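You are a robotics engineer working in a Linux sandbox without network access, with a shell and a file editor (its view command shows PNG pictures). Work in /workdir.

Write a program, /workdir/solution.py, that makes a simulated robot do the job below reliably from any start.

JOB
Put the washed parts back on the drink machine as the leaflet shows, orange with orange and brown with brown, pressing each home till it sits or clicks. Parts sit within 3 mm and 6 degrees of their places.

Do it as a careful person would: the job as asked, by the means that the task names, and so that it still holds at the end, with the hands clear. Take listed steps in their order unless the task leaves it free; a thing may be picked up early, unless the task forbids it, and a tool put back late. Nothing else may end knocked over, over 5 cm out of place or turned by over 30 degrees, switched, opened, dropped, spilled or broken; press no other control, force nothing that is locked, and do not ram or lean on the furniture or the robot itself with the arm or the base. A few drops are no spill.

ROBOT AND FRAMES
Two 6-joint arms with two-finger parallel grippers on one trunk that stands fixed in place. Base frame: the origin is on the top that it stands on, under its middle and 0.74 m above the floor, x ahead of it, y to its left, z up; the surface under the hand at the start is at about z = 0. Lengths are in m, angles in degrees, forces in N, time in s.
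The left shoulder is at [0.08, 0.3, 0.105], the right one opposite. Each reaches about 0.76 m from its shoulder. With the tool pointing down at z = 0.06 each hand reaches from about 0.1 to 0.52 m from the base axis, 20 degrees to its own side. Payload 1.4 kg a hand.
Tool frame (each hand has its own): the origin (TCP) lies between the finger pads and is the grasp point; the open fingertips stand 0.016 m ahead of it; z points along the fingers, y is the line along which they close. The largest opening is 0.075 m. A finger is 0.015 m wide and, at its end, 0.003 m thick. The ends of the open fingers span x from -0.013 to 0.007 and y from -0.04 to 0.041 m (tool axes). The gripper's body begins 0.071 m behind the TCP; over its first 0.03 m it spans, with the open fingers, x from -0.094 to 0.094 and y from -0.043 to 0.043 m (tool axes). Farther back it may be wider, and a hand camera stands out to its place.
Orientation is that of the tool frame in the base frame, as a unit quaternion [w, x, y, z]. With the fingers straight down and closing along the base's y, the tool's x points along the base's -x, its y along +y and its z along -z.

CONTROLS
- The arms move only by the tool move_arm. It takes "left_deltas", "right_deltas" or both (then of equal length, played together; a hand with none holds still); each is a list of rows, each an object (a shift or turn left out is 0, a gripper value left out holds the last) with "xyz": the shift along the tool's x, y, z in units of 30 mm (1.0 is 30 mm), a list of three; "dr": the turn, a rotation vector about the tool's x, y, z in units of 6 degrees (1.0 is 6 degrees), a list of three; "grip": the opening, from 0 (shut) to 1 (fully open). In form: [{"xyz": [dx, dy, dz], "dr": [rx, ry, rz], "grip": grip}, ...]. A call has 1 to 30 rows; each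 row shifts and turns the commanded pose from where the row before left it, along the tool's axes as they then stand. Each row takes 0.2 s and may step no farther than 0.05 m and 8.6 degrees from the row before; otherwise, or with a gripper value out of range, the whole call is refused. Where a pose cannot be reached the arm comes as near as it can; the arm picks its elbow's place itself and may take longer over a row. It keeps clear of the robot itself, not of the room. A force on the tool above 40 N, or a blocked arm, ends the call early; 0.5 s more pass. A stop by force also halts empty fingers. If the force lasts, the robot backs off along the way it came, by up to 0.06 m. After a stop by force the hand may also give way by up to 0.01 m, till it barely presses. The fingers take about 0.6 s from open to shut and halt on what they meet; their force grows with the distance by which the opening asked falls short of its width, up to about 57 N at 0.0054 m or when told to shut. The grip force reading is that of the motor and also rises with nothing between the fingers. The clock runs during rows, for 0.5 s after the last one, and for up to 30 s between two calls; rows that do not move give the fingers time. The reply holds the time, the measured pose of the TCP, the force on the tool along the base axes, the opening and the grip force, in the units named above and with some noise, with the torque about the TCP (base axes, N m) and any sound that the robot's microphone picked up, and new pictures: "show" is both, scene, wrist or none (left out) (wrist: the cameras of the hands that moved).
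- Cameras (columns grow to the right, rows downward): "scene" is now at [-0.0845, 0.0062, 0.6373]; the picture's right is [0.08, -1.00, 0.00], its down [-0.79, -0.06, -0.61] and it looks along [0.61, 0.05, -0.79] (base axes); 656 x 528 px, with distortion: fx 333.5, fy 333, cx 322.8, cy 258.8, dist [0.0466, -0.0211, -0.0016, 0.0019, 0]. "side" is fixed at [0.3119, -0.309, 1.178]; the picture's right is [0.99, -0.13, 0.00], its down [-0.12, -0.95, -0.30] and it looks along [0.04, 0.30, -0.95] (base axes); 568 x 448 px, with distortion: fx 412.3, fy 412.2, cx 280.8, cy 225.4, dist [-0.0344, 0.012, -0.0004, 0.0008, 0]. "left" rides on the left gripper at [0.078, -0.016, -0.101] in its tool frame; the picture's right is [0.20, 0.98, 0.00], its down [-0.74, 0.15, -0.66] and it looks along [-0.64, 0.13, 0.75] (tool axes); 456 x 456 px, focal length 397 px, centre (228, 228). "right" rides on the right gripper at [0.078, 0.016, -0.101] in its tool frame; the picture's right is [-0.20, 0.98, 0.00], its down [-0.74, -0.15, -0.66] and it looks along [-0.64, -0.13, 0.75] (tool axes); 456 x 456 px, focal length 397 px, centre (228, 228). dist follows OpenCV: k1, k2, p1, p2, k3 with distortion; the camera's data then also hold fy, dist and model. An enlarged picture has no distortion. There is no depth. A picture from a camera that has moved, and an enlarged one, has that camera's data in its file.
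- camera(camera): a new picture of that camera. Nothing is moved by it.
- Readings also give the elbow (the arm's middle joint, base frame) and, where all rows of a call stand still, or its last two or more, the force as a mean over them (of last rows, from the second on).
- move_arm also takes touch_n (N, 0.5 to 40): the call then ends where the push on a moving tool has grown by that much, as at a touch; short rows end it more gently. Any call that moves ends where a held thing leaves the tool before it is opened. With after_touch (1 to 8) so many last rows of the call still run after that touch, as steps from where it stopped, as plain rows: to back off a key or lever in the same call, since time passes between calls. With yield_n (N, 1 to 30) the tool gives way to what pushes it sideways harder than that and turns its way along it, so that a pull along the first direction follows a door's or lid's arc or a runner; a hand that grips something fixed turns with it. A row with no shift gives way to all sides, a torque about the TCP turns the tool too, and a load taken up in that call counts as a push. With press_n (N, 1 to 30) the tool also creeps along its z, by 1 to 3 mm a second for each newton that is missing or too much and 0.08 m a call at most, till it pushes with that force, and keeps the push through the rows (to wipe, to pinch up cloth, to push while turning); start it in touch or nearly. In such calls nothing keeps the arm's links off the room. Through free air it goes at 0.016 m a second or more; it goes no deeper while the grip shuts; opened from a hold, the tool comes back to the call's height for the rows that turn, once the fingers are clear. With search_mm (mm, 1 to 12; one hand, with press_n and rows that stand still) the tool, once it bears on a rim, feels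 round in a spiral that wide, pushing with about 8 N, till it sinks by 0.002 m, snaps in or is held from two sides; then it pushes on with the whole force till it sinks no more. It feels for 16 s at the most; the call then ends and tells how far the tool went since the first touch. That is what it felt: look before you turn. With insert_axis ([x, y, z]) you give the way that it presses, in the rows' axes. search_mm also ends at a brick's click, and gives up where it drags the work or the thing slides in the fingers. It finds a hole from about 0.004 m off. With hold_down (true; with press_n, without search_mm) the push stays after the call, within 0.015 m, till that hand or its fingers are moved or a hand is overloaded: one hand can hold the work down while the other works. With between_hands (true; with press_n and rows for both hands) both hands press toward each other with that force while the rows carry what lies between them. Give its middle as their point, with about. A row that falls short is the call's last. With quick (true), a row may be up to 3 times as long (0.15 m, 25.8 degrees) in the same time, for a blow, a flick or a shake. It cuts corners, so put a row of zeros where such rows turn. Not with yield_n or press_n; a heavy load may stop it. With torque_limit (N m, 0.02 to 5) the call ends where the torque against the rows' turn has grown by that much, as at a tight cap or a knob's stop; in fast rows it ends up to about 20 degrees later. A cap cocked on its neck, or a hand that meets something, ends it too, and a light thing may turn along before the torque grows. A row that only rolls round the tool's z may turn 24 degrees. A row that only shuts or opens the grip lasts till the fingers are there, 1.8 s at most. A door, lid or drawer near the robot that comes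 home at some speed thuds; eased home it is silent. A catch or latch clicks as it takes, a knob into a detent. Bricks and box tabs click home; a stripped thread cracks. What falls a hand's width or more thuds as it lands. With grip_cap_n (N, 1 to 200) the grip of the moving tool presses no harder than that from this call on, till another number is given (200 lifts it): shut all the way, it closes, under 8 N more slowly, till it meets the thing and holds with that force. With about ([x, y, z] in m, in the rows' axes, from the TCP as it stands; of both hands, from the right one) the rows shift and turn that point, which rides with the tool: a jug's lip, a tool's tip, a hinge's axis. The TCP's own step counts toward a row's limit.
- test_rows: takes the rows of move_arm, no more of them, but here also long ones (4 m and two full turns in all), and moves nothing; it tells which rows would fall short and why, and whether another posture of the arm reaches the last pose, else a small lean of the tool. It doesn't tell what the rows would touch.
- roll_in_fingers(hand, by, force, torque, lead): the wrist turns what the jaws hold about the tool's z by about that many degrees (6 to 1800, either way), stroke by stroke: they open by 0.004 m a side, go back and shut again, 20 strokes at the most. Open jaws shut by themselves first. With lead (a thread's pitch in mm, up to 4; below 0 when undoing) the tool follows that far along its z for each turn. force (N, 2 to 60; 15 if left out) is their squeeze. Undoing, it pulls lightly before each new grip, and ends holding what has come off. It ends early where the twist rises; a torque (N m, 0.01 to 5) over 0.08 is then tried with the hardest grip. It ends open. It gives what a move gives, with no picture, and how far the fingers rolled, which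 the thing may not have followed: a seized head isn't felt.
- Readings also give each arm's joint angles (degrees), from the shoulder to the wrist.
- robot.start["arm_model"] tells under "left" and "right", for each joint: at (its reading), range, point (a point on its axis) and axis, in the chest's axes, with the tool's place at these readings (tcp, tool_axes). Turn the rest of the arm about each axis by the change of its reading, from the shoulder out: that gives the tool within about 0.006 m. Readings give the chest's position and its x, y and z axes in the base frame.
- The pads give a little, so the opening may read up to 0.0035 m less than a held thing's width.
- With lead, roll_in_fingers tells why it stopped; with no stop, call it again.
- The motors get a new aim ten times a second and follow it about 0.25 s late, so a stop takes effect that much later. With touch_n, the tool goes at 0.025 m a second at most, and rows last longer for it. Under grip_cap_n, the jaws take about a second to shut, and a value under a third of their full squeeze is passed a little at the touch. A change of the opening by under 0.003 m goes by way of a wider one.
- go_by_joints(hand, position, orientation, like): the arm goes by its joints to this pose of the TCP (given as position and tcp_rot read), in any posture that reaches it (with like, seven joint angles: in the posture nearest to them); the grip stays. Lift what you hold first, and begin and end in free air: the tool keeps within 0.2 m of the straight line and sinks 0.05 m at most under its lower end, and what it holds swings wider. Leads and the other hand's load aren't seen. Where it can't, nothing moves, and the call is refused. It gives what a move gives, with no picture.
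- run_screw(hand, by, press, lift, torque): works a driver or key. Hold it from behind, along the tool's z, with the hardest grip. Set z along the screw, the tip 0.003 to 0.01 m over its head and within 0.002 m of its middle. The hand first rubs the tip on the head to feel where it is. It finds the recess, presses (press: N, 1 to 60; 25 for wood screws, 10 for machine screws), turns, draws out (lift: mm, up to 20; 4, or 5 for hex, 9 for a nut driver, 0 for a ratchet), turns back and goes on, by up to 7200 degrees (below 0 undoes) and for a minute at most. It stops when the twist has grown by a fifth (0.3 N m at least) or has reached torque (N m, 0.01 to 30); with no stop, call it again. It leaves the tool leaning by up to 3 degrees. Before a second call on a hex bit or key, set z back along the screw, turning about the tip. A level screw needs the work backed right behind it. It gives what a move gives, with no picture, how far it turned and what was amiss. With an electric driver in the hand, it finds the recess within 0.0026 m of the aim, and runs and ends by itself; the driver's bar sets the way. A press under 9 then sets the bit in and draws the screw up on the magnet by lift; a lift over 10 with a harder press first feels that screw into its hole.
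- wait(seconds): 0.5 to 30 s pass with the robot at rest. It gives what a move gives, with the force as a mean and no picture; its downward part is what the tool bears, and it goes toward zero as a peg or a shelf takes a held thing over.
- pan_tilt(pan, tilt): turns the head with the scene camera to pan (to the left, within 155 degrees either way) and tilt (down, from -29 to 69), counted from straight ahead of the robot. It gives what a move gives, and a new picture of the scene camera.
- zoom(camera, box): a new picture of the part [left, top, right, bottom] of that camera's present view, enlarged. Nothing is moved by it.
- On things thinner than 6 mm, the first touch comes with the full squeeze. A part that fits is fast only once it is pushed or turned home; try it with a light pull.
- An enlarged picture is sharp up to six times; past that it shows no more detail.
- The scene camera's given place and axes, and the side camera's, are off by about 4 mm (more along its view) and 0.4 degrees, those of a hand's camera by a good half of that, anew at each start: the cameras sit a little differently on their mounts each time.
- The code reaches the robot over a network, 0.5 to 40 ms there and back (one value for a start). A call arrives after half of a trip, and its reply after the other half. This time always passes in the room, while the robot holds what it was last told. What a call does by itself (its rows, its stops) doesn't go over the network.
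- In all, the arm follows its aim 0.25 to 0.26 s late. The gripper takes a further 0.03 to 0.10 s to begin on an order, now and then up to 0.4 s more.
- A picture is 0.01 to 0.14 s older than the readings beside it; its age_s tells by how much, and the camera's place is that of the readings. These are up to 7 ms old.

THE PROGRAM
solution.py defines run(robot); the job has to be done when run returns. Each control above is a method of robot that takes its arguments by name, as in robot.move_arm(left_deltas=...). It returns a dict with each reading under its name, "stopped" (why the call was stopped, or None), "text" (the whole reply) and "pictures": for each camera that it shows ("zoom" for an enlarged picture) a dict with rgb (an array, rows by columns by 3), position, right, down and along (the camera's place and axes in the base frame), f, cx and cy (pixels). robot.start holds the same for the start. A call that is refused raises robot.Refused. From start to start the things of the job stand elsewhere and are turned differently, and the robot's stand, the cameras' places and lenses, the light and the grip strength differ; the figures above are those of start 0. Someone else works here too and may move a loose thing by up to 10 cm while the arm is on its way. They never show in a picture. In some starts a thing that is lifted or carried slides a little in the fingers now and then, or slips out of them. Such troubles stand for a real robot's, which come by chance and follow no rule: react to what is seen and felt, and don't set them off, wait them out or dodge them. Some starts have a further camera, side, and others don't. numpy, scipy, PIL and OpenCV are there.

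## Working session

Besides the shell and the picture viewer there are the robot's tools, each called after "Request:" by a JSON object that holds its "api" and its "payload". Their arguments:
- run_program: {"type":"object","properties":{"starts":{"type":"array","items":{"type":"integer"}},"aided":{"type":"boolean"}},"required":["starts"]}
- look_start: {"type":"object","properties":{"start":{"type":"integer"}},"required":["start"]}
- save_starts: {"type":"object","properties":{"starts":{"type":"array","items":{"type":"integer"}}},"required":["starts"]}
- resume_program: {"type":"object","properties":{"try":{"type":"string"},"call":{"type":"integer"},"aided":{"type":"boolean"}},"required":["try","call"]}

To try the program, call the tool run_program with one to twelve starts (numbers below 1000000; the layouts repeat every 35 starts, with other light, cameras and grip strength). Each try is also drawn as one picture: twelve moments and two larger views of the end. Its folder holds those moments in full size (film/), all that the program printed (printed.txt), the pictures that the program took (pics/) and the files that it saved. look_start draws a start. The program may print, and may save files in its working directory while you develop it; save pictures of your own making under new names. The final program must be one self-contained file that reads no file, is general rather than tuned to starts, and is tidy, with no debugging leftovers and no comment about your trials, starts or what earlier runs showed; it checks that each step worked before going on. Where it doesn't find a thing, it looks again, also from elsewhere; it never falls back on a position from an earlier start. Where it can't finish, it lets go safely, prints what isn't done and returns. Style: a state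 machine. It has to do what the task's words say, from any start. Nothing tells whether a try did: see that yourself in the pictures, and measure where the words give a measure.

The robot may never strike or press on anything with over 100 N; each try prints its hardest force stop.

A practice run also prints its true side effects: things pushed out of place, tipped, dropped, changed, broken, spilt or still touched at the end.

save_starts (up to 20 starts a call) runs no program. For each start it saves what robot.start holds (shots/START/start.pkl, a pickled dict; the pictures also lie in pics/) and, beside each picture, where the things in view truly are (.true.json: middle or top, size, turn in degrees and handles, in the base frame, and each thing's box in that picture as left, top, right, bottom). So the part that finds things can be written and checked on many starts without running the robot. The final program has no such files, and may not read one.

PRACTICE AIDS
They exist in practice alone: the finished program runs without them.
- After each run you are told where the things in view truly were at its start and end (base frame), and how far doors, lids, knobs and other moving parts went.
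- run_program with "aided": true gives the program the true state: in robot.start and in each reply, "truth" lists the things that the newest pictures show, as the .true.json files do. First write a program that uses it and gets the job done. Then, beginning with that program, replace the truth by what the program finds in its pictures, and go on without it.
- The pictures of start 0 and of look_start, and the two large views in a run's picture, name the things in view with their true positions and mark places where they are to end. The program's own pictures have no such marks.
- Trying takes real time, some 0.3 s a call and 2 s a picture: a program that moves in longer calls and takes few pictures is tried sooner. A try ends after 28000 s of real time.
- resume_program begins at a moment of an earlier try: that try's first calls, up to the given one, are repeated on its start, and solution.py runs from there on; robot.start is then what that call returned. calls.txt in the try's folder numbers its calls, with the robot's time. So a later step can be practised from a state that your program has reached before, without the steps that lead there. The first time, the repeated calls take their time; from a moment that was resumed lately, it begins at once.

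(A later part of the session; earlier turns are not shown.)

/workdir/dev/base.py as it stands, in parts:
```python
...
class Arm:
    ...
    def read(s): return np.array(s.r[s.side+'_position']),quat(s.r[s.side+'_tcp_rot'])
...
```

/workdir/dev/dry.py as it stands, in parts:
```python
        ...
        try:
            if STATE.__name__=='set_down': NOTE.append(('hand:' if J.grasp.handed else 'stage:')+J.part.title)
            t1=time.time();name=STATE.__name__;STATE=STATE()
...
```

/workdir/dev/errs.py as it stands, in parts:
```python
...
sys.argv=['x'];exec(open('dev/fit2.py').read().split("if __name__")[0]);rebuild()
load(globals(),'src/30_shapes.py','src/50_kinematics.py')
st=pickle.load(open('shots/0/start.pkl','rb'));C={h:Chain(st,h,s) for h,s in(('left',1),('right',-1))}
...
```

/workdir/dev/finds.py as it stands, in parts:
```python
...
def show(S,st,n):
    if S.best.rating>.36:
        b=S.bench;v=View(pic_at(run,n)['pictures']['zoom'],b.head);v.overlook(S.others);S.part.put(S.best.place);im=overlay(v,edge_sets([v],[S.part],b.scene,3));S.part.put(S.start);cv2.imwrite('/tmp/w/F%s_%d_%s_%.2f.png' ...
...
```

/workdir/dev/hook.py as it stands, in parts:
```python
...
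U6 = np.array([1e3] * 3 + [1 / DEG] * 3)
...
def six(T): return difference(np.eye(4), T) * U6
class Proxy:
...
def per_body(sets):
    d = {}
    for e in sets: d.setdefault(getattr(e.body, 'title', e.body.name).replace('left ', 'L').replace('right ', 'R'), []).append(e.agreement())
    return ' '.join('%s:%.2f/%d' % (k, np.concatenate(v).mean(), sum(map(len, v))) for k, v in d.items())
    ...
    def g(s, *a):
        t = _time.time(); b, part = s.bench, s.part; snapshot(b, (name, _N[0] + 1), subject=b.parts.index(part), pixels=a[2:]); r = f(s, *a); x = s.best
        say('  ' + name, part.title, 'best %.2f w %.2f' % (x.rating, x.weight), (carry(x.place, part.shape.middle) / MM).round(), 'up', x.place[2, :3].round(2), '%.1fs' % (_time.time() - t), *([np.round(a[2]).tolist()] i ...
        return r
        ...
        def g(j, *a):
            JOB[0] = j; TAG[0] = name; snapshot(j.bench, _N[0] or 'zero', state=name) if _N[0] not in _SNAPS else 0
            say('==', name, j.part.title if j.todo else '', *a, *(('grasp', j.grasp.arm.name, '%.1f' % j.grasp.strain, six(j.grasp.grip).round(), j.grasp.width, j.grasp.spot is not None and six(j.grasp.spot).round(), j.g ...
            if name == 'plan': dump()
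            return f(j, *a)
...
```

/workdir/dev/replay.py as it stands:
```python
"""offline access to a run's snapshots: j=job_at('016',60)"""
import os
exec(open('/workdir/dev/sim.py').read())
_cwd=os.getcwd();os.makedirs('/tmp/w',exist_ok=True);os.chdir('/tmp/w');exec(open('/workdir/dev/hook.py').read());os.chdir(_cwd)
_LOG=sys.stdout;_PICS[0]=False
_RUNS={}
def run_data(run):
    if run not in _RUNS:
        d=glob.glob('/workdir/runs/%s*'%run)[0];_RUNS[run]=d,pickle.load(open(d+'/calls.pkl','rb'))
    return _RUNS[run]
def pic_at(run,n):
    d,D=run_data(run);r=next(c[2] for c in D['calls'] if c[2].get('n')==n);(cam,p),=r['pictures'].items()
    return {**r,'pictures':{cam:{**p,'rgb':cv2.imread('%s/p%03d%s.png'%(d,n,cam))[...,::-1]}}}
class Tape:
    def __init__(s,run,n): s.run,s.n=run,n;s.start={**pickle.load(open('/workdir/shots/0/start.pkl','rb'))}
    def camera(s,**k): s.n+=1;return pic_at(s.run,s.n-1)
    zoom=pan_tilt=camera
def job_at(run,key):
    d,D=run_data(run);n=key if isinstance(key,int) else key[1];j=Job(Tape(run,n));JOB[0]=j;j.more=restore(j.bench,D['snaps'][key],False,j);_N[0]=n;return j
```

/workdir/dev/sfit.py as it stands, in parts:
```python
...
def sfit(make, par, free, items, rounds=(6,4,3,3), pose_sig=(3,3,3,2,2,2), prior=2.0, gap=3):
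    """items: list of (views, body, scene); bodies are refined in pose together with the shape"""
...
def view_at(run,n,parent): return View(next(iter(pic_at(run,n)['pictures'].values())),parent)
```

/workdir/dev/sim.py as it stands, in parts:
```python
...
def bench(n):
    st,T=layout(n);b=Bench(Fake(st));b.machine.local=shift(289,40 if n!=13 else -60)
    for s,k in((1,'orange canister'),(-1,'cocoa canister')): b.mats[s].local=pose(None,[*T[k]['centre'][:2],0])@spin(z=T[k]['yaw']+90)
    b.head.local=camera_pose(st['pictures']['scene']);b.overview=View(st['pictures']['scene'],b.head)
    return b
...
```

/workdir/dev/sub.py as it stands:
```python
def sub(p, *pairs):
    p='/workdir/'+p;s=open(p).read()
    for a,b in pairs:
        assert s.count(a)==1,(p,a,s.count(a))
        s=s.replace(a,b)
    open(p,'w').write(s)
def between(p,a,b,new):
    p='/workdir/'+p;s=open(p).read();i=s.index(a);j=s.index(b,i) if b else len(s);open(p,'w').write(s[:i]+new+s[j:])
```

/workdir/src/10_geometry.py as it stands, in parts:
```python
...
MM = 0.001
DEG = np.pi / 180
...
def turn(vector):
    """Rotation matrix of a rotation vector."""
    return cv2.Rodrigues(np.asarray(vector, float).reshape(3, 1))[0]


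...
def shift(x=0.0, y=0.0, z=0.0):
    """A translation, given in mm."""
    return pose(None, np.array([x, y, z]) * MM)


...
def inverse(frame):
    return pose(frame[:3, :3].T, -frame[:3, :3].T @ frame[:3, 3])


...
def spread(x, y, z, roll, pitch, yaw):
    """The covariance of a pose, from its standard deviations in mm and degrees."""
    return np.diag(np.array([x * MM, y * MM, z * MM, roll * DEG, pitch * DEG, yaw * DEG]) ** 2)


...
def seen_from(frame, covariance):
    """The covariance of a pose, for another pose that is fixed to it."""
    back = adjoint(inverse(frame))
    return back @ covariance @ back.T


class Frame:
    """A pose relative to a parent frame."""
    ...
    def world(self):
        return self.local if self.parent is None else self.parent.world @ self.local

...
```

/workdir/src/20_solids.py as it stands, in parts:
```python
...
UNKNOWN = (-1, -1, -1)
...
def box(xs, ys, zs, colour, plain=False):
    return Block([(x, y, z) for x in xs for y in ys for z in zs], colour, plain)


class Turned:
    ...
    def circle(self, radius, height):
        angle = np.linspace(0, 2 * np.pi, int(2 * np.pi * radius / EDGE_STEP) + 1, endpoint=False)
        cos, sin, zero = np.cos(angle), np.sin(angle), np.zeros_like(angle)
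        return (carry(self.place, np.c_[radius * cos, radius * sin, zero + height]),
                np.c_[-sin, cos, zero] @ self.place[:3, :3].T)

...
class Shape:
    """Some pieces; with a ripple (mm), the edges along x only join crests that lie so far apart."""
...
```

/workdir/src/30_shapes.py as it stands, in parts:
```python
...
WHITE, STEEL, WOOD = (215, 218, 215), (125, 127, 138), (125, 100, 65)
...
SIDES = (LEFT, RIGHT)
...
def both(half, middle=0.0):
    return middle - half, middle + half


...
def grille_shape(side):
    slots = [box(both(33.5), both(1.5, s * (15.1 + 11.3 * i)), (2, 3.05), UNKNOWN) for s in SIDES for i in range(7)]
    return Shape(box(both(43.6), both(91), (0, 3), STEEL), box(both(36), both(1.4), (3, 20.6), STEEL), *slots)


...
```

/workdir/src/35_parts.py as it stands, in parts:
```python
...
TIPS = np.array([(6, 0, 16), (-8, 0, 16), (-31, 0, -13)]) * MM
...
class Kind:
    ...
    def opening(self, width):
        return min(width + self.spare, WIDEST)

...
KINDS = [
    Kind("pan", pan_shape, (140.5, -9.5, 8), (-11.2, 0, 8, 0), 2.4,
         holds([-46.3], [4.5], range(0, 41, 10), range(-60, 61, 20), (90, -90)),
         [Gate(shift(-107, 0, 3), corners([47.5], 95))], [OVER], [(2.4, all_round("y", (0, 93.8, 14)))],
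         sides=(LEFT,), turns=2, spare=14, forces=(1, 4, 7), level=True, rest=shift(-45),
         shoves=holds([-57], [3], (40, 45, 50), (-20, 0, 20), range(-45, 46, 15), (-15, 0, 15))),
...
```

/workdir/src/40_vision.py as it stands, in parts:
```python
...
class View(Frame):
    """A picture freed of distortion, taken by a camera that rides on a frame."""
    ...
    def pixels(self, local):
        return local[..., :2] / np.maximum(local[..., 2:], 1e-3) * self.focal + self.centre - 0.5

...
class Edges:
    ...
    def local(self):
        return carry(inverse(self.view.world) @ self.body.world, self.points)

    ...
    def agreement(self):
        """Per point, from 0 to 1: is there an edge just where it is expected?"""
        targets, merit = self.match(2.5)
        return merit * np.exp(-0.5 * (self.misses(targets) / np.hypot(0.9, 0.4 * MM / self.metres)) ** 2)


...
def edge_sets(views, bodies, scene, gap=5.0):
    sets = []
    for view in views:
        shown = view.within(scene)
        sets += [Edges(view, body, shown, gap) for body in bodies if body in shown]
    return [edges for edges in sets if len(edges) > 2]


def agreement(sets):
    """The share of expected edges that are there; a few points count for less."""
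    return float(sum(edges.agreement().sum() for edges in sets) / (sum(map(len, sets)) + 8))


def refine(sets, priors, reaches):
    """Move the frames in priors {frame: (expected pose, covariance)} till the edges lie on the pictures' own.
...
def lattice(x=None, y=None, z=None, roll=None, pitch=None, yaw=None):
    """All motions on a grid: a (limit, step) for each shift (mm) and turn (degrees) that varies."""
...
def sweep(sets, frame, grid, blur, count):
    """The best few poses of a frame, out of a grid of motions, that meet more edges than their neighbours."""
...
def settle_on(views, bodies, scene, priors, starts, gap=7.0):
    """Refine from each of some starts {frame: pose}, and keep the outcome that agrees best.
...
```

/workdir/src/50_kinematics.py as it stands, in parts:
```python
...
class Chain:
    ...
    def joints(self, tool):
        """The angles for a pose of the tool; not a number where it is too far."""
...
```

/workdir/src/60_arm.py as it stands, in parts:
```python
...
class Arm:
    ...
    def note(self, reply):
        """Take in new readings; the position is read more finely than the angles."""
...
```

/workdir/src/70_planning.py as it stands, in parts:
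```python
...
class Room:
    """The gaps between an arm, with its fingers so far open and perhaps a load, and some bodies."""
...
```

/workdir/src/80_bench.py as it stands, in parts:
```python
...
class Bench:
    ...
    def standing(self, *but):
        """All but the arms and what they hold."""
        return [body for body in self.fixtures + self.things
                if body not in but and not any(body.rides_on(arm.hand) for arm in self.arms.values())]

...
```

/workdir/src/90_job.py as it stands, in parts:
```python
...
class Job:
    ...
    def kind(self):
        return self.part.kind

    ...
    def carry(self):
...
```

```bash
cd /workdir && cat > /tmp/a.py <<'E'
exec(open('/workdir/dev/replay.py').read())
for run in sorted(glob.glob('/workdir/runs/027*')):
    run=run.split('/')[-1]
    d,D=run_data(run)
    log=open(d+'/log.txt').read()
    for m in list(re.finditer(r'\[(\d+) \d+s\] == pick grille',log))[:1]:
        n=int(m[1])
        key=next(k for k in D['snaps'] if isinstance(k,tuple) and k[0]=='look' and k[1]>n)
        j=job_at(run,key);arm=j.arm;p=j.part;g=j.grasp;goal=p.world@g.turn@g.grip
        r=next(c[2] for c in D['calls'] if c[2].get('n')==key[1]+1)
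        arm.note(r)
        op=j.kind.opening(g.width)
        room=Room(arm,j.bench.standing(p),op)
        def gaps(q):
            return {b.name+str(getattr(b,'side','')):round(float(Room(arm,[b],op).gaps(q[None])[0]/MM),1) for b in j.bench.standing() if Room(arm,[b],op).gaps(q[None])[0]<.02}
        print(run,key,'end-goal (part axes)',(carry(inverse(p.world),carry(arm.hand.world,TIPS[0]))-carry(inverse(p.world),carry(goal,TIPS[0])))/MM,'F',r[arm.name+'_force'],'goal',gaps(arm.chain.joints(goal)),'end',gaps(arm.q), 'dq',(arm.q-arm.chain.joints(goal))/DEG)
E
python3 /tmp/a.py
```

```text
027_start35 ('look', 89) end-goal (part axes) [-0.32  0.21  2.31] F [3.0, 1.2, 0.5] goal {'table': 15.0, 'mat': 7.0, 'grille-1': 3.9, 'canister-1': 12.2} end {'table': 17.3, 'mat': 9.3, 'grille-1': 5.8, 'canister-1': 14.1} dq [ 0.06 -0.41  0.24 -0.02  0.13  0.13]
027_start41 ('look', 66) end-goal (part axes) [-1.35  0.61 13.28] F [5.9, 0.8, 7.5] goal {'table': 15.0, 'mat': 7.0, 'grille-1': 3.9, 'canister-1': 11.3} end {'grille-1': 5.4} dq [ 0.1  -1.11 -1.06  1.74  0.03 -0.  ]
027_start43 ('look', 69) end-goal (part axes) [0.94 1.25 4.89] F [-5.1, 0.0, 0.9] goal {'table': 15.0, 'mat': 7.0, 'grille-1': 3.9, 'canister-1': 7.5} end {'table': 19.9, 'mat': 11.9, 'grille-1': 4.7, 'canister-1': 11.3} dq [ 0.15 -0.6  -0.17  0.19 -0.04 -0.05]
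027_start45 ('look', 79) end-goal (part axes) [0.61 0.28 3.53] F [-4.9, -0.2, -0.3] goal {'table': 14.9, 'mat': 7.0, 'grille-1': 3.9, 'canister-1': 7.2} end {'table': 18.4, 'mat': 10.5, 'grille-1': 5.7, 'canister-1': 9.8} dq [-0.02 -0.59  0.12 -0.08 -0.16 -0.13]
027_start49 ('look', 77) end-goal (part axes) [ 2.16  0.45 11.14] F [1.7, 0.9, 3.4] goal {'table': 15.0, 'mat': 7.0, 'grille-1': 3.9, 'canister-1': 8.4} end {'mat': 18.1, 'grille-1': 5.5, 'canister-1': 17.2} dq [ 0.03 -1.25 -0.32  0.27 -0.03 -0.17]
027_start51 ('look', 69) end-goal (part axes) [-5.95  0.49 -2.75] F [2.9, -0.2, 1.0] goal {'table': 14.8, 'mat': 6.8, 'grille-1': 4.0, 'canister-1': 5.9} end {'table': 12.0, 'mat': 4.0, 'grille-1': 1.7, 'canister-1': 3.7} dq [ 0.07  0.39 -0.14  1.29 -0.17  0.19]
027_start54 ('look', 74) end-goal (part axes) [1.66 1.5  6.23] F [0.1, 0.0, 1.5] goal {'table': 15.0, 'mat': 7.0, 'grille-1': 3.9, 'canister-1': 7.7} end {'mat': 13.2, 'grille-1': 4.4, 'canister-1': 12.5} dq [ 0.19 -0.56 -0.41  0.23  0.01 -0.22]
```

```bash
cd /workdir && cat > /tmp/a.py <<'E'
exec(open('/workdir/dev/replay.py').read())
run='027_start41'
j=job_at(run,('look',66));b=j.bench;arm=j.arm;p=j.part;g=j.grasp
pic=pic_at(run,66)['pictures']['right'];v=View(pic,arm.eye)
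k=4
im=np.clip(255*(v.rgb/255)**0.55,0,255).astype(np.uint8);im=np.ascontiguousarray(cv2.resize(im,None,fx=k,fy=k,interpolation=cv2.INTER_CUBIC))
raw=im.copy()
for e in edge_sets([v],[p,*arm.fingers],b.scene,3):
    for (u,w) in (v.pixels(e.local())+.5)*k-.5: cv2.circle(im,(int(u),int(w)),1,(255,0,255) if e.body is p else (0,255,255),-1)
out=np.vstack([x[::-1,::-1][900:1450,100:1824] for x in (raw,im)])
cv2.imwrite('/tmp/o.png',out[...,::-1])
goal=p.world@g.turn@g.grip
print(six(inverse(goal)@arm.hand.world), six(arm.eye.local))
E
python3 /tmp/a.py
```

```text
[ -8.48  -5.21 -33.16   0.09  -0.73   0.52] [  78.29   15.94 -103.88  -29.58  -36.19   96.99]
```

View /tmp/o.png

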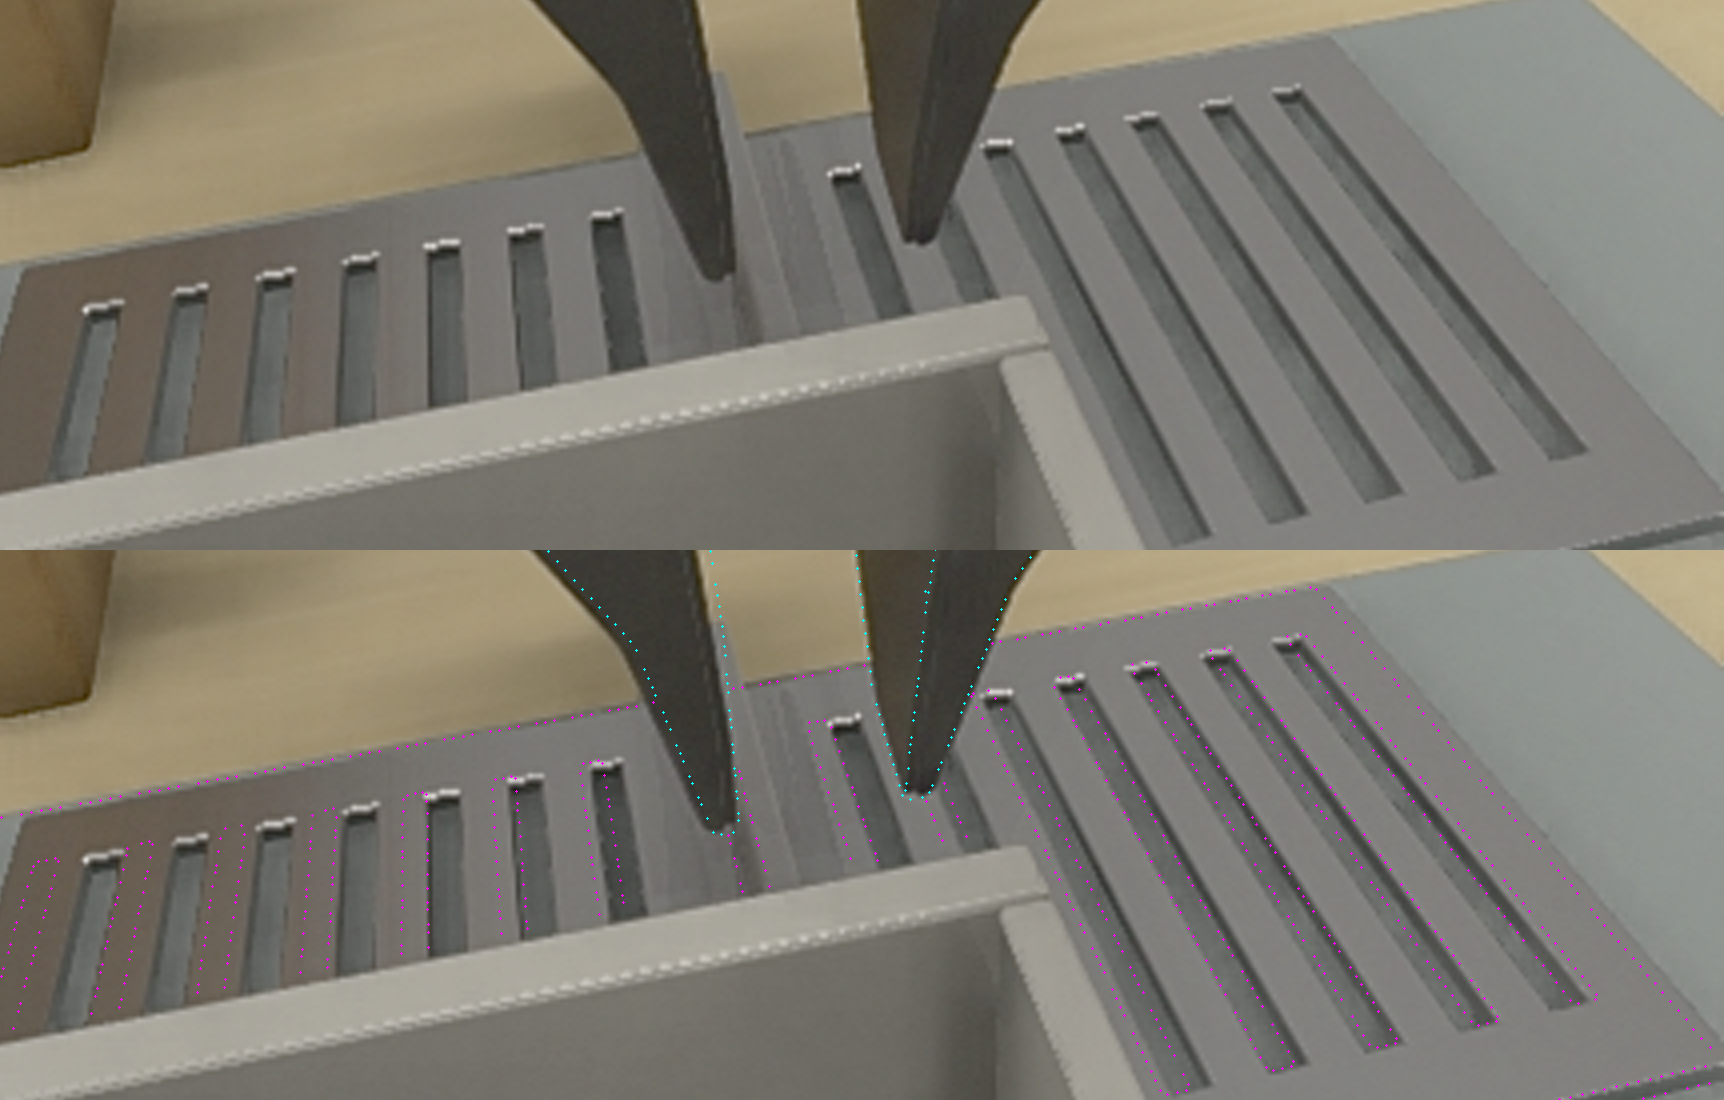

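```bash
cd /workdir && cat > /tmp/a.py <<'E'
exec(open('/workdir/dev/replay.py').read())
run='027_start41'
j=job_at(run,('pre',66));b=j.bench;arm=j.arm;p=j.part
pic=pic_at(run,66)['pictures']['right'];v=View(pic,arm.eye);hand=arm.hand;h0=hand.local
doubt=4*arm.doubt()+spread(1,1,1,.3,.3,.3)
print('sigma',np.sqrt(np.diag(seen_from(arm.eye.local,doubt)))*U6)
for dz in range(-12,13,3):
    hand.local=h0@arm.eye.local@shift(z=dz)@inverse(arm.eye.local)
    grid=arm.eye.local@lattice(roll=(3,.5),pitch=(3,.5),yaw=(3,1.5))@inverse(arm.eye.local)
    starts=sweep(edge_sets([v],b.things,b.scene,10),hand,grid,2.5,2)
    s,left=settle_on([v],b.things,b.scene,{hand:(h0,doubt)},starts)
    print(dz,'%.2f'%s,six(inverse(h0@arm.eye.local)@arm.eye.world).round(1),per_body(edge_sets([v],b.things,b.scene,5)))
E
python3 /tmp/a.py; grep -E "^\[(1[4-8]|8) " -A1 runs/027_start41/log.txt | cut -c1-330
```

```text
sigma [6.38 5.65 4.1  1.04 0.98 0.92]
-12 0.45 [-1.  -0.1 -9.2 -0.5 -0.6 -0.3] mat:0.54/84 grille:0.47/510 Rcanister:0.45/186 Rlid:0.05/12
-9 0.47 [-0.9 -0.4 -7.  -0.9 -0.3 -1.3] mat:0.16/83 grille:0.56/531 Rcanister:0.42/177 Rlid:0.08/4
-6 0.52 [ 0.2  2.1 -5.  -0.1 -0.8 -0.8] mat:0.27/83 grille:0.54/569 Rcanister:0.60/171
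-3 0.50 [-0.3  0.6 -0.9 -0.2 -0.4  0.1] mat:0.81/83 grille:0.49/562 Rcanister:0.43/159
0 0.56 [-1.2  1.  -1.3 -0.2 -0.6 -0.1] mat:0.70/85 grille:0.49/565 Rcanister:0.69/151
3 0.47 [-0.3 -0.1  1.9 -0.5 -1.8 -0. ] mat:0.64/84 grille:0.40/566 Rcanister:0.64/139
6 0.49 [-0.9 -0.   4.4 -0.2 -1.6  0.3] mat:0.13/82 grille:0.47/565 Rcanister:0.75/135
9 0.47 [-1.7 -1.3  8.6 -0.7 -1.2 -0.3] mat:0.55/81 grille:0.38/570 Rcanister:0.81/127
12 0.46 [-2.  -2.4 12.7 -0.9 -1.6 -0.1] mat:0.54/85 grille:0.37/576 Rcanister:0.84/121
[8 14s]   stock [array([5.1, 1.7, 0.4]), array([ 3.9,  0.3, -0.3])] ['0.81', '0.74', '0.67'] machine:0.82/1198 mat:0.71/837 pan:0.52/271 grille:0.49/314 Lfunnel:0.92/90 Ltrap:0.65/112 Rtrap:0.71/107 Lcanister:0.75/404 Rcanister:0.66/349 Lauger:0.64/92 Rauger:0.71/89 panel:0.90/95 Lnozzle:0.93/36 Lchute:0.70/60 Llid:0.61/81 Rnozz
[8 14s] == calibrate pan
[10 18s]    . l 14  t 17.1 F [-1.1, -0.4, -0.1] w 74.9/0
--
[15 35s]    . r 16  t 26.4 F [0.4, 0.1, 0.5] w 75.1/0
[16 46s]   look r 0.68 hand [ 2.6 -2.7  3.2  1.6  2.4 -2.2] 11.4s  
         delta [ 0.1   2.12 -1.1   1.96  0.32 -1.63] machine:0.66/294 mat:0.72/230 grille:0.57/158 Rfunnel:0.87/138 Rtrap:0.63/95 Rcanister:0.69/315 Rauger:0.73/60 Rlid:0.48/80 panel:0.85/74
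[17 48s]    . r 7  t 31.8 F [-1.8, -1.0, -1.4] w 75.1/0
[18 50s]   look r 0.72 hand [-0.7  1.6 -2.2 -0.5 -0.4  0.2] 1.9s  
         delta [ 0.51  1.9  -1.5   2.13  0.07 -1.08] mat:0.70/268 grille:0.61/206 Rnozzle:0.78/48 Rfunnel:0.74/59 Rcanister:0.77/384 Rauger:0.71/69 Rchute:0.72/14 Rlid:0.50/135 panel:0.82/88
[18 50s] == plan pan
[18 50s] == pick pan grasp left 3.5 [-46. -55.  22. 116. 116. -21.] 2.4 False False
[19 54s]    . l 20  t 37.5 F [-4.4, 0.6, -1.8] w 16.2/0
```

```bash
cd /workdir && cat dev/sfit.py; ls dev
```

```text
"""generic shape fit: items=[(view, body_pose_world, occluders)], make(par)->Shape; Gauss-Newton on nearest-edge distances"""
exec(open('/workdir/dev/replay.py').read())
from scipy.spatial import cKDTree
def sfit(make, par, free, items, rounds=(6,4,3,3), pose_sig=(3,3,3,2,2,2), prior=2.0, gap=3):
    """items: list of (views, body, scene); bodies are refined in pose together with the shape"""
    p0=dict(par);par=dict(par)
    for reach in rounds:
        sh=make(par);rows=[];res=[];ws=[]
        nb=len(items);n=len(free)+6*nb
        N=np.zeros((n,n));g=np.zeros(n)
        alt=[make({**par,k:par[k]+0.05}) for k in free]
        for bi,(views,body,scene) in enumerate(items):
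            body.shape=sh
            for e in edge_sets(views,[body],scene,gap):
                t,m=e.match(reach);miss=e.misses(t);J=np.zeros((len(e),n));J[:,len(free)+6*bi:len(free)+6*bi+6]=e.jacobian(body)
                tv=inverse(e.view.world)@body.world;eye=inverse(tv)[:3,3];P0,W0=sh.edges(eye)
                for k,a in enumerate(alt):
                    P,W=a.edges(eye);_,i=cKDTree(np.c_[P,abs(W)*0.02]).query(np.c_[e.points,abs(W0[e.index])*0.02])
                    d=P[i]-e.points;d-=(d*W[i]).sum(1)[:,None]*W[i]
                    J[:,k]=((e.view.pixels(carry(tv,e.points+d))-e.view.pixels(carry(tv,e.points)))*e.across).sum(1)/0.05
                w=m/(1+(miss/max(1,reach/3))**2)**2/3
                N+=J.T@(J*w[:,None]);g+=J.T@(w*miss)
        pr=np.r_[np.full(len(free),1/prior**2),np.tile(1/(np.array(pose_sig)/U6)**2,nb)]
        g[:len(free)]+=pr[:len(free)]*np.array([p0[k]-par[k] for k in free])
        C=np.linalg.inv(N+np.diag(pr));x=C@g
        for k,v in zip(free,x): par[k]+=v
        for bi,(views,body,scene) in enumerate(items): body.local=body.local@motion(x[len(free)+6*bi:][:6])
    sh=make(par)
    for views,body,scene in items: body.shape=sh
    print(' '.join('%s=%.2f(%.2f)'%(k,par[k],C[i,i]**.5) for i,k in enumerate(free)))
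    return par
def show(items,out='/tmp/a.jpg',k=700,gap=4,cols=3):
    ims=[]
    for views,body,scene in items:
        sets=edge_sets(views,[body],scene,gap)
        for v in views:
            im=overlay(v,sets,k/v.size[1]);im=im[::-1,::-1] if v.size[0]==v.size[1] else im[:,(im.shape[1]-k)//2:][:,:k];ims.append(im)
    while len(ims)%cols and len(ims)>cols: ims.append(ims[0]*0)
    cv2.imwrite(out,np.vstack([np.hstack(ims[i:i+cols]) for i in range(0,len(ims),cols)])[...,::-1])
def view_at(run,n,parent): return View(next(iter(pic_at(run,n)['pictures'].values())),parent)
augeval.py
base.py
bundle.pkl
cmdchk.py
dry.py
dry_more.py
errs.py
feas.py
feas2.py
feas3.py
feas4.py
feas5.py
finds.py
fit0.py
fit1.py
fit2.out
fit2.py
fix.py
gates.py
gpfit.py
hand_fit.py
hook.py
kin.py
layouts.py
models0.py
moves.py
novel.py
par.pkl
par_zoom.pkl
pareval.py
plan1.py
plans.py
relook.py
replay.py
sfit.py
shoves.py
show2.py
show3.py
sim.py
stat.py
stiff.py
sub.py
t.sh
t1.py
t2.py
t3.py
t4.py
t5.py
t6.py
t7.py
t_common.py
t_dyn.py
topple.py
tri.py
util.py
watch.py
watch2.py
```

```bash
cd /workdir && cat > /tmp/g.py <<'E'
exec(open('/workdir/dev/sfit.py').read())
items=[]
for run in sorted(glob.glob('/workdir/runs/027*')):
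    run=run.split('/')[-1]
    d,D=run_data(run)
    for key in D['snaps']:
        if isinstance(key,tuple) and key[0]=='look':
            m=pickle.loads(D['snaps'][key])['more']
            if m['subject']==1 and m['tag'] in('pick','lift','set_down'):
                j=job_at(run,key);b=j.bench;arm=b.arms[m['side']];p=b.parts[1]
                v=view_at(run,key[1],arm.eye)
                items.append(([v],p,b.scene,run,key[1],m['tag']))
print(len(items))
def make(P):
    slots = [box(both(P['sl']), both(P['sw'], s * (P['s0'] + P['sp'] * i)), (2, 3.05), UNKNOWN) for s in SIDES for i in range(7)]
    return Shape(box(both(P['w']), both(91), (0, 3), STEEL), box(both(P['fl']), both(1.4), (3, P['fh']), STEEL), *slots)
par=dict(sl=33.5,sw=1.5,s0=15.1,sp=11.3,w=43.6,fl=36,fh=20.6)
its=[i[:3] for i in items]
def sc(): return np.array([agreement(edge_sets(v,[b],s,5)) for v,b,s in its])
s0=sc();print(s0.mean())
for start in (dict(),dict(sp=11.1,sw=2)):
    L=[b.local for _,b,_ in its]
    P=sfit(make,{**par,**start},list(par),its,rounds=(9,7,5,4,3,3),pose_sig=(5,5,5,2,2,2),gap=5);s=sc();print(s.mean(),s.round(2))
    for (_,b,_),l in zip(its,L): b.local=l
E
time python3 /tmp/g.py
```

```text
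57
0.504800767439217
sl=33.11(0.06) sw=1.41(0.01) s0=15.49(0.02) sp=10.98(0.01) w=43.47(0.06) fl=35.25(0.12) fh=20.71(0.12)
0.5584367658612363 [0.59 0.   0.52 0.61 0.55 0.66 0.69 0.57 0.53 0.53 0.57 0.61 0.45 0.39 0.66 0.72 0.59 0.51 0.22 0.52 0.61 0.62 0.53 0.7  0.58 0.53 0.53 0.57 0.61 0.58 0.68 0.74 0.61 0.62 0.   0.55 0.48 0.57 0.66
 0.7  0.6  0.32 0.27 0.56 0.56 0.66 0.65 0.68 0.6  0.51 0.8  0.55 0.6  0.59 0.65 0.71 0.6 ]
sl=33.55(0.05) sw=2.10(0.01) s0=15.97(0.02) sp=10.56(0.01) w=43.90(0.04) fl=35.67(0.11) fh=20.41(0.10)
0.67440385458135 [0.8  0.   0.74 0.8  0.8  0.77 0.8  0.66 0.57 0.79 0.8  0.81 0.39 0.34 0.76 0.82 0.67 0.74 0.22 0.7  0.74 0.75 0.51 0.77 0.66 0.74 0.68 0.79 0.82 0.78 0.79 0.83 0.7  0.79 0.   0.75 0.62 0.76 0.76
 0.82 0.7  0.3  0.25 0.63 0.66 0.62 0.76 0.77 0.69 0.71 0.79 0.75 0.78 0.8  0.74 0.81 0.68]
real	0m39.486s
user	1m2.208s
sys	0m1.825s
```

```bash
cd /workdir && python3 - <<'E'
s=open('/tmp/g.py').read()
s=s[:s.index('for start in')]+'''
P={**par,'sl':33.55,'sw':2.1,'s0':15.97,'sp':10.56,'w':43.9,'fl':35.7,'fh':20.4}
P=sfit(make,P,list(par),its,rounds=(9,7,5,4,3,3),pose_sig=(5,5,5,2,2,2),gap=5);s=sc();print(s.mean())
its=[i for i,x in zip(its,s) if x>.6]
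def make(P):
    slots = [box(both(P['sl']), both(P['sw'], s * (P['s0'] + P['sp'] * i)), (2, P['t']+.05), UNKNOWN) for s in SIDES for i in range(7)]
    return Shape(box(both(P['w']), both(91), (0, P['t']), STEEL), box(both(P['fl']), both(P['ft']), (P['t'], P['fh']), STEEL), *slots)
P.update(t=3,ft=1.4)
P=sfit(make,P,list(P),its,rounds=(5,4,3,3,3),pose_sig=(5,5,5,2,2,2),gap=5);s=sc();print(s.mean(),s.round(2))
show([its[i] for i in (0,3,9,14,20,30)],k=620)
'''
open('/tmp/g.py','w').write(s)
E
time python3 /tmp/g.py
```

```text
57
0.504800767439217
sl=33.47(0.05) sw=2.08(0.01) s0=16.03(0.02) sp=10.53(0.01) w=43.83(0.05) fl=35.60(0.12) fh=20.50(0.11)
0.6749287178854416
sl=33.45(0.04) sw=2.17(0.01) s0=16.08(0.01) sp=10.51(0.01) w=44.03(0.04) fl=35.64(0.12) fh=19.94(0.11) t=2.45(0.02) ft=1.78(0.03)
0.761984771784075 [0.83 0.75 0.8  0.81 0.8  0.84 0.68 0.82 0.84 0.83 0.69 0.8  0.85 0.69 0.74 0.68 0.74 0.8  0.67 0.74 0.69 0.82 0.83 0.81 0.82 0.86 0.72 0.8  0.77 0.79 0.78 0.8  0.86 0.71 0.58 0.54 0.57 0.81 0.82
 0.67 0.7  0.78 0.75 0.76 0.8  0.77 0.84 0.7 ]
real	0m46.783s
user	1m12.017s
sys	0m1.748s
```

View /tmp/a.jpg

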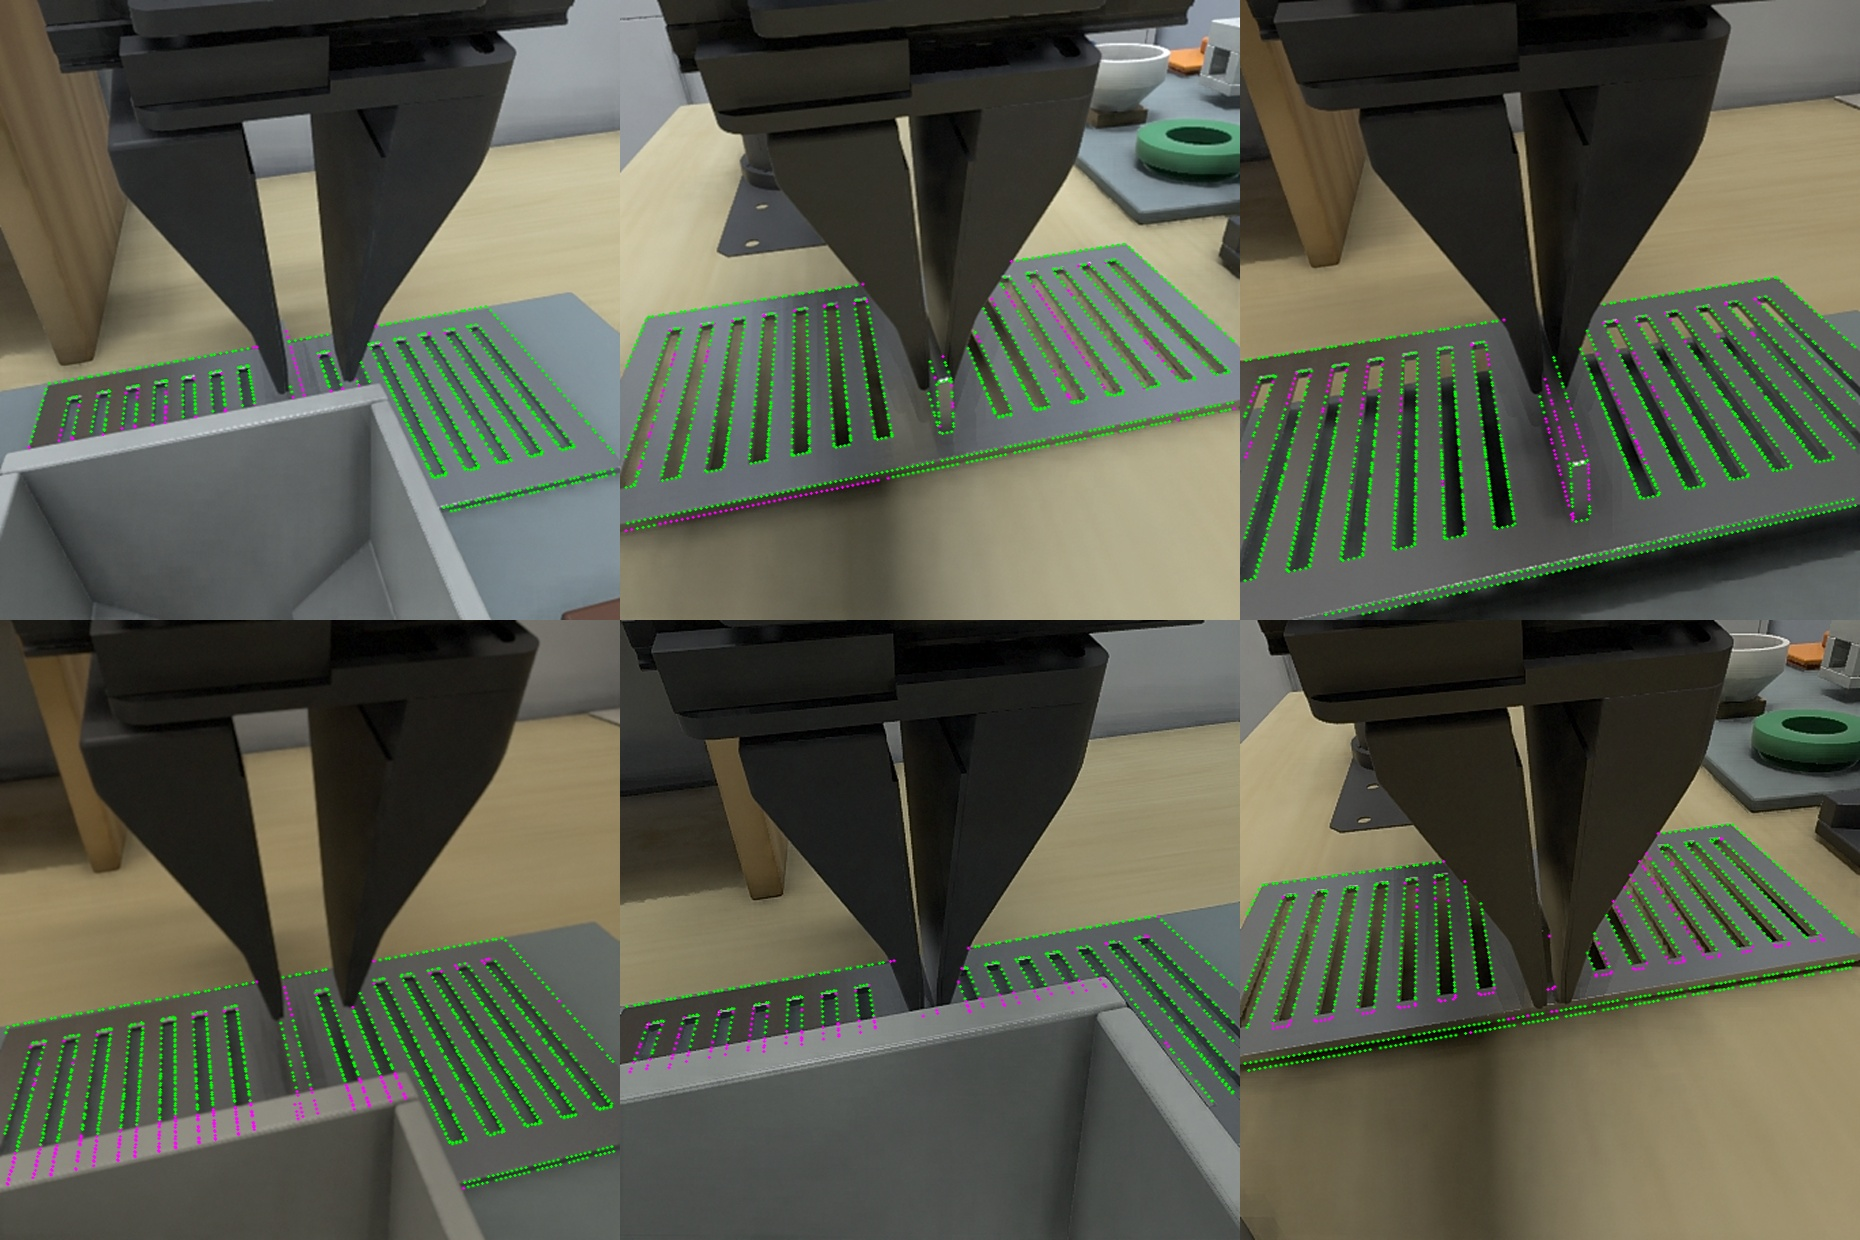

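```bash
cd /workdir && cat > /tmp/e.py <<'E'
exec(open('/workdir/dev/sub.py').read())
sub('src/30_shapes.py',("both(1.5, s * (15.1 + 11.3 * i))","both(2.1, s * (16 + 10.53 * i))"),("box(both(43.6), both(91), (0, 3), STEEL), box(both(36), both(1.4), (3, 20.6), STEEL)","box(both(43.8), both(91), (0, 3), STEEL), box(both(35.6), both(1.5), (3, 20.5), STEEL)"))
E
python3 /tmp/e.py
cat > dev/items.py <<'E'
exec(open('/workdir/dev/sfit.py').read())
def gather(name,tags,runs='027*',step=1,outside=False):
    items=[]
    for run in sorted(glob.glob('/workdir/runs/'+runs)):
        run=run.split('/')[-1];d,D=run_data(run);keys=[]
        for key in D['snaps']:
            if isinstance(key,tuple) and key[0]=='look':
                m=pickle.loads(D['snaps'][key])['more']
                if m['subject'] is not None and NAMES_[m['subject']]==name and m['tag'] in tags: keys.append((key,m))
        for key,m in keys[::step]:
            j=job_at(run,key);b=j.bench;arm=b.arms[m['side']];p=b.parts[m['subject']]
            vs=[view_at(run,key[1],arm.eye)]
            if outside and len(m['eyes'])==3:
                vs+=[view_at(run,key[1]+i,Frame(e)) for i,e in ((1,m['eyes'][1]),(2,m['eyes'][2]))];vs[0].parent=Frame(m['eyes'][0])
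            items.append((vs,p,b.scene))
    return items
NAMES_=[k.name for k in KINDS for s in k.sides]
E
cat > /tmp/g.py <<'E'
exec(open('/workdir/dev/items.py').read())
its=[]
for name in ('pan','lid','chute','canister'):
    x=gather(name,('pick',),'027_start4[35]')
    x=x[:2]+x[-1:]
    for v,b,s in x:
        refine(edge_sets(v,[b],s,4),{b:(b.local,spread(3,3,3,2,2,2))},(7,5,3,3))
    its+=x
show(its,k=480,cols=4,gap=4)
E
time python3 /tmp/g.py
```

```text
real	0m7.830s
user	0m11.594s
sys	0m0.339s
```

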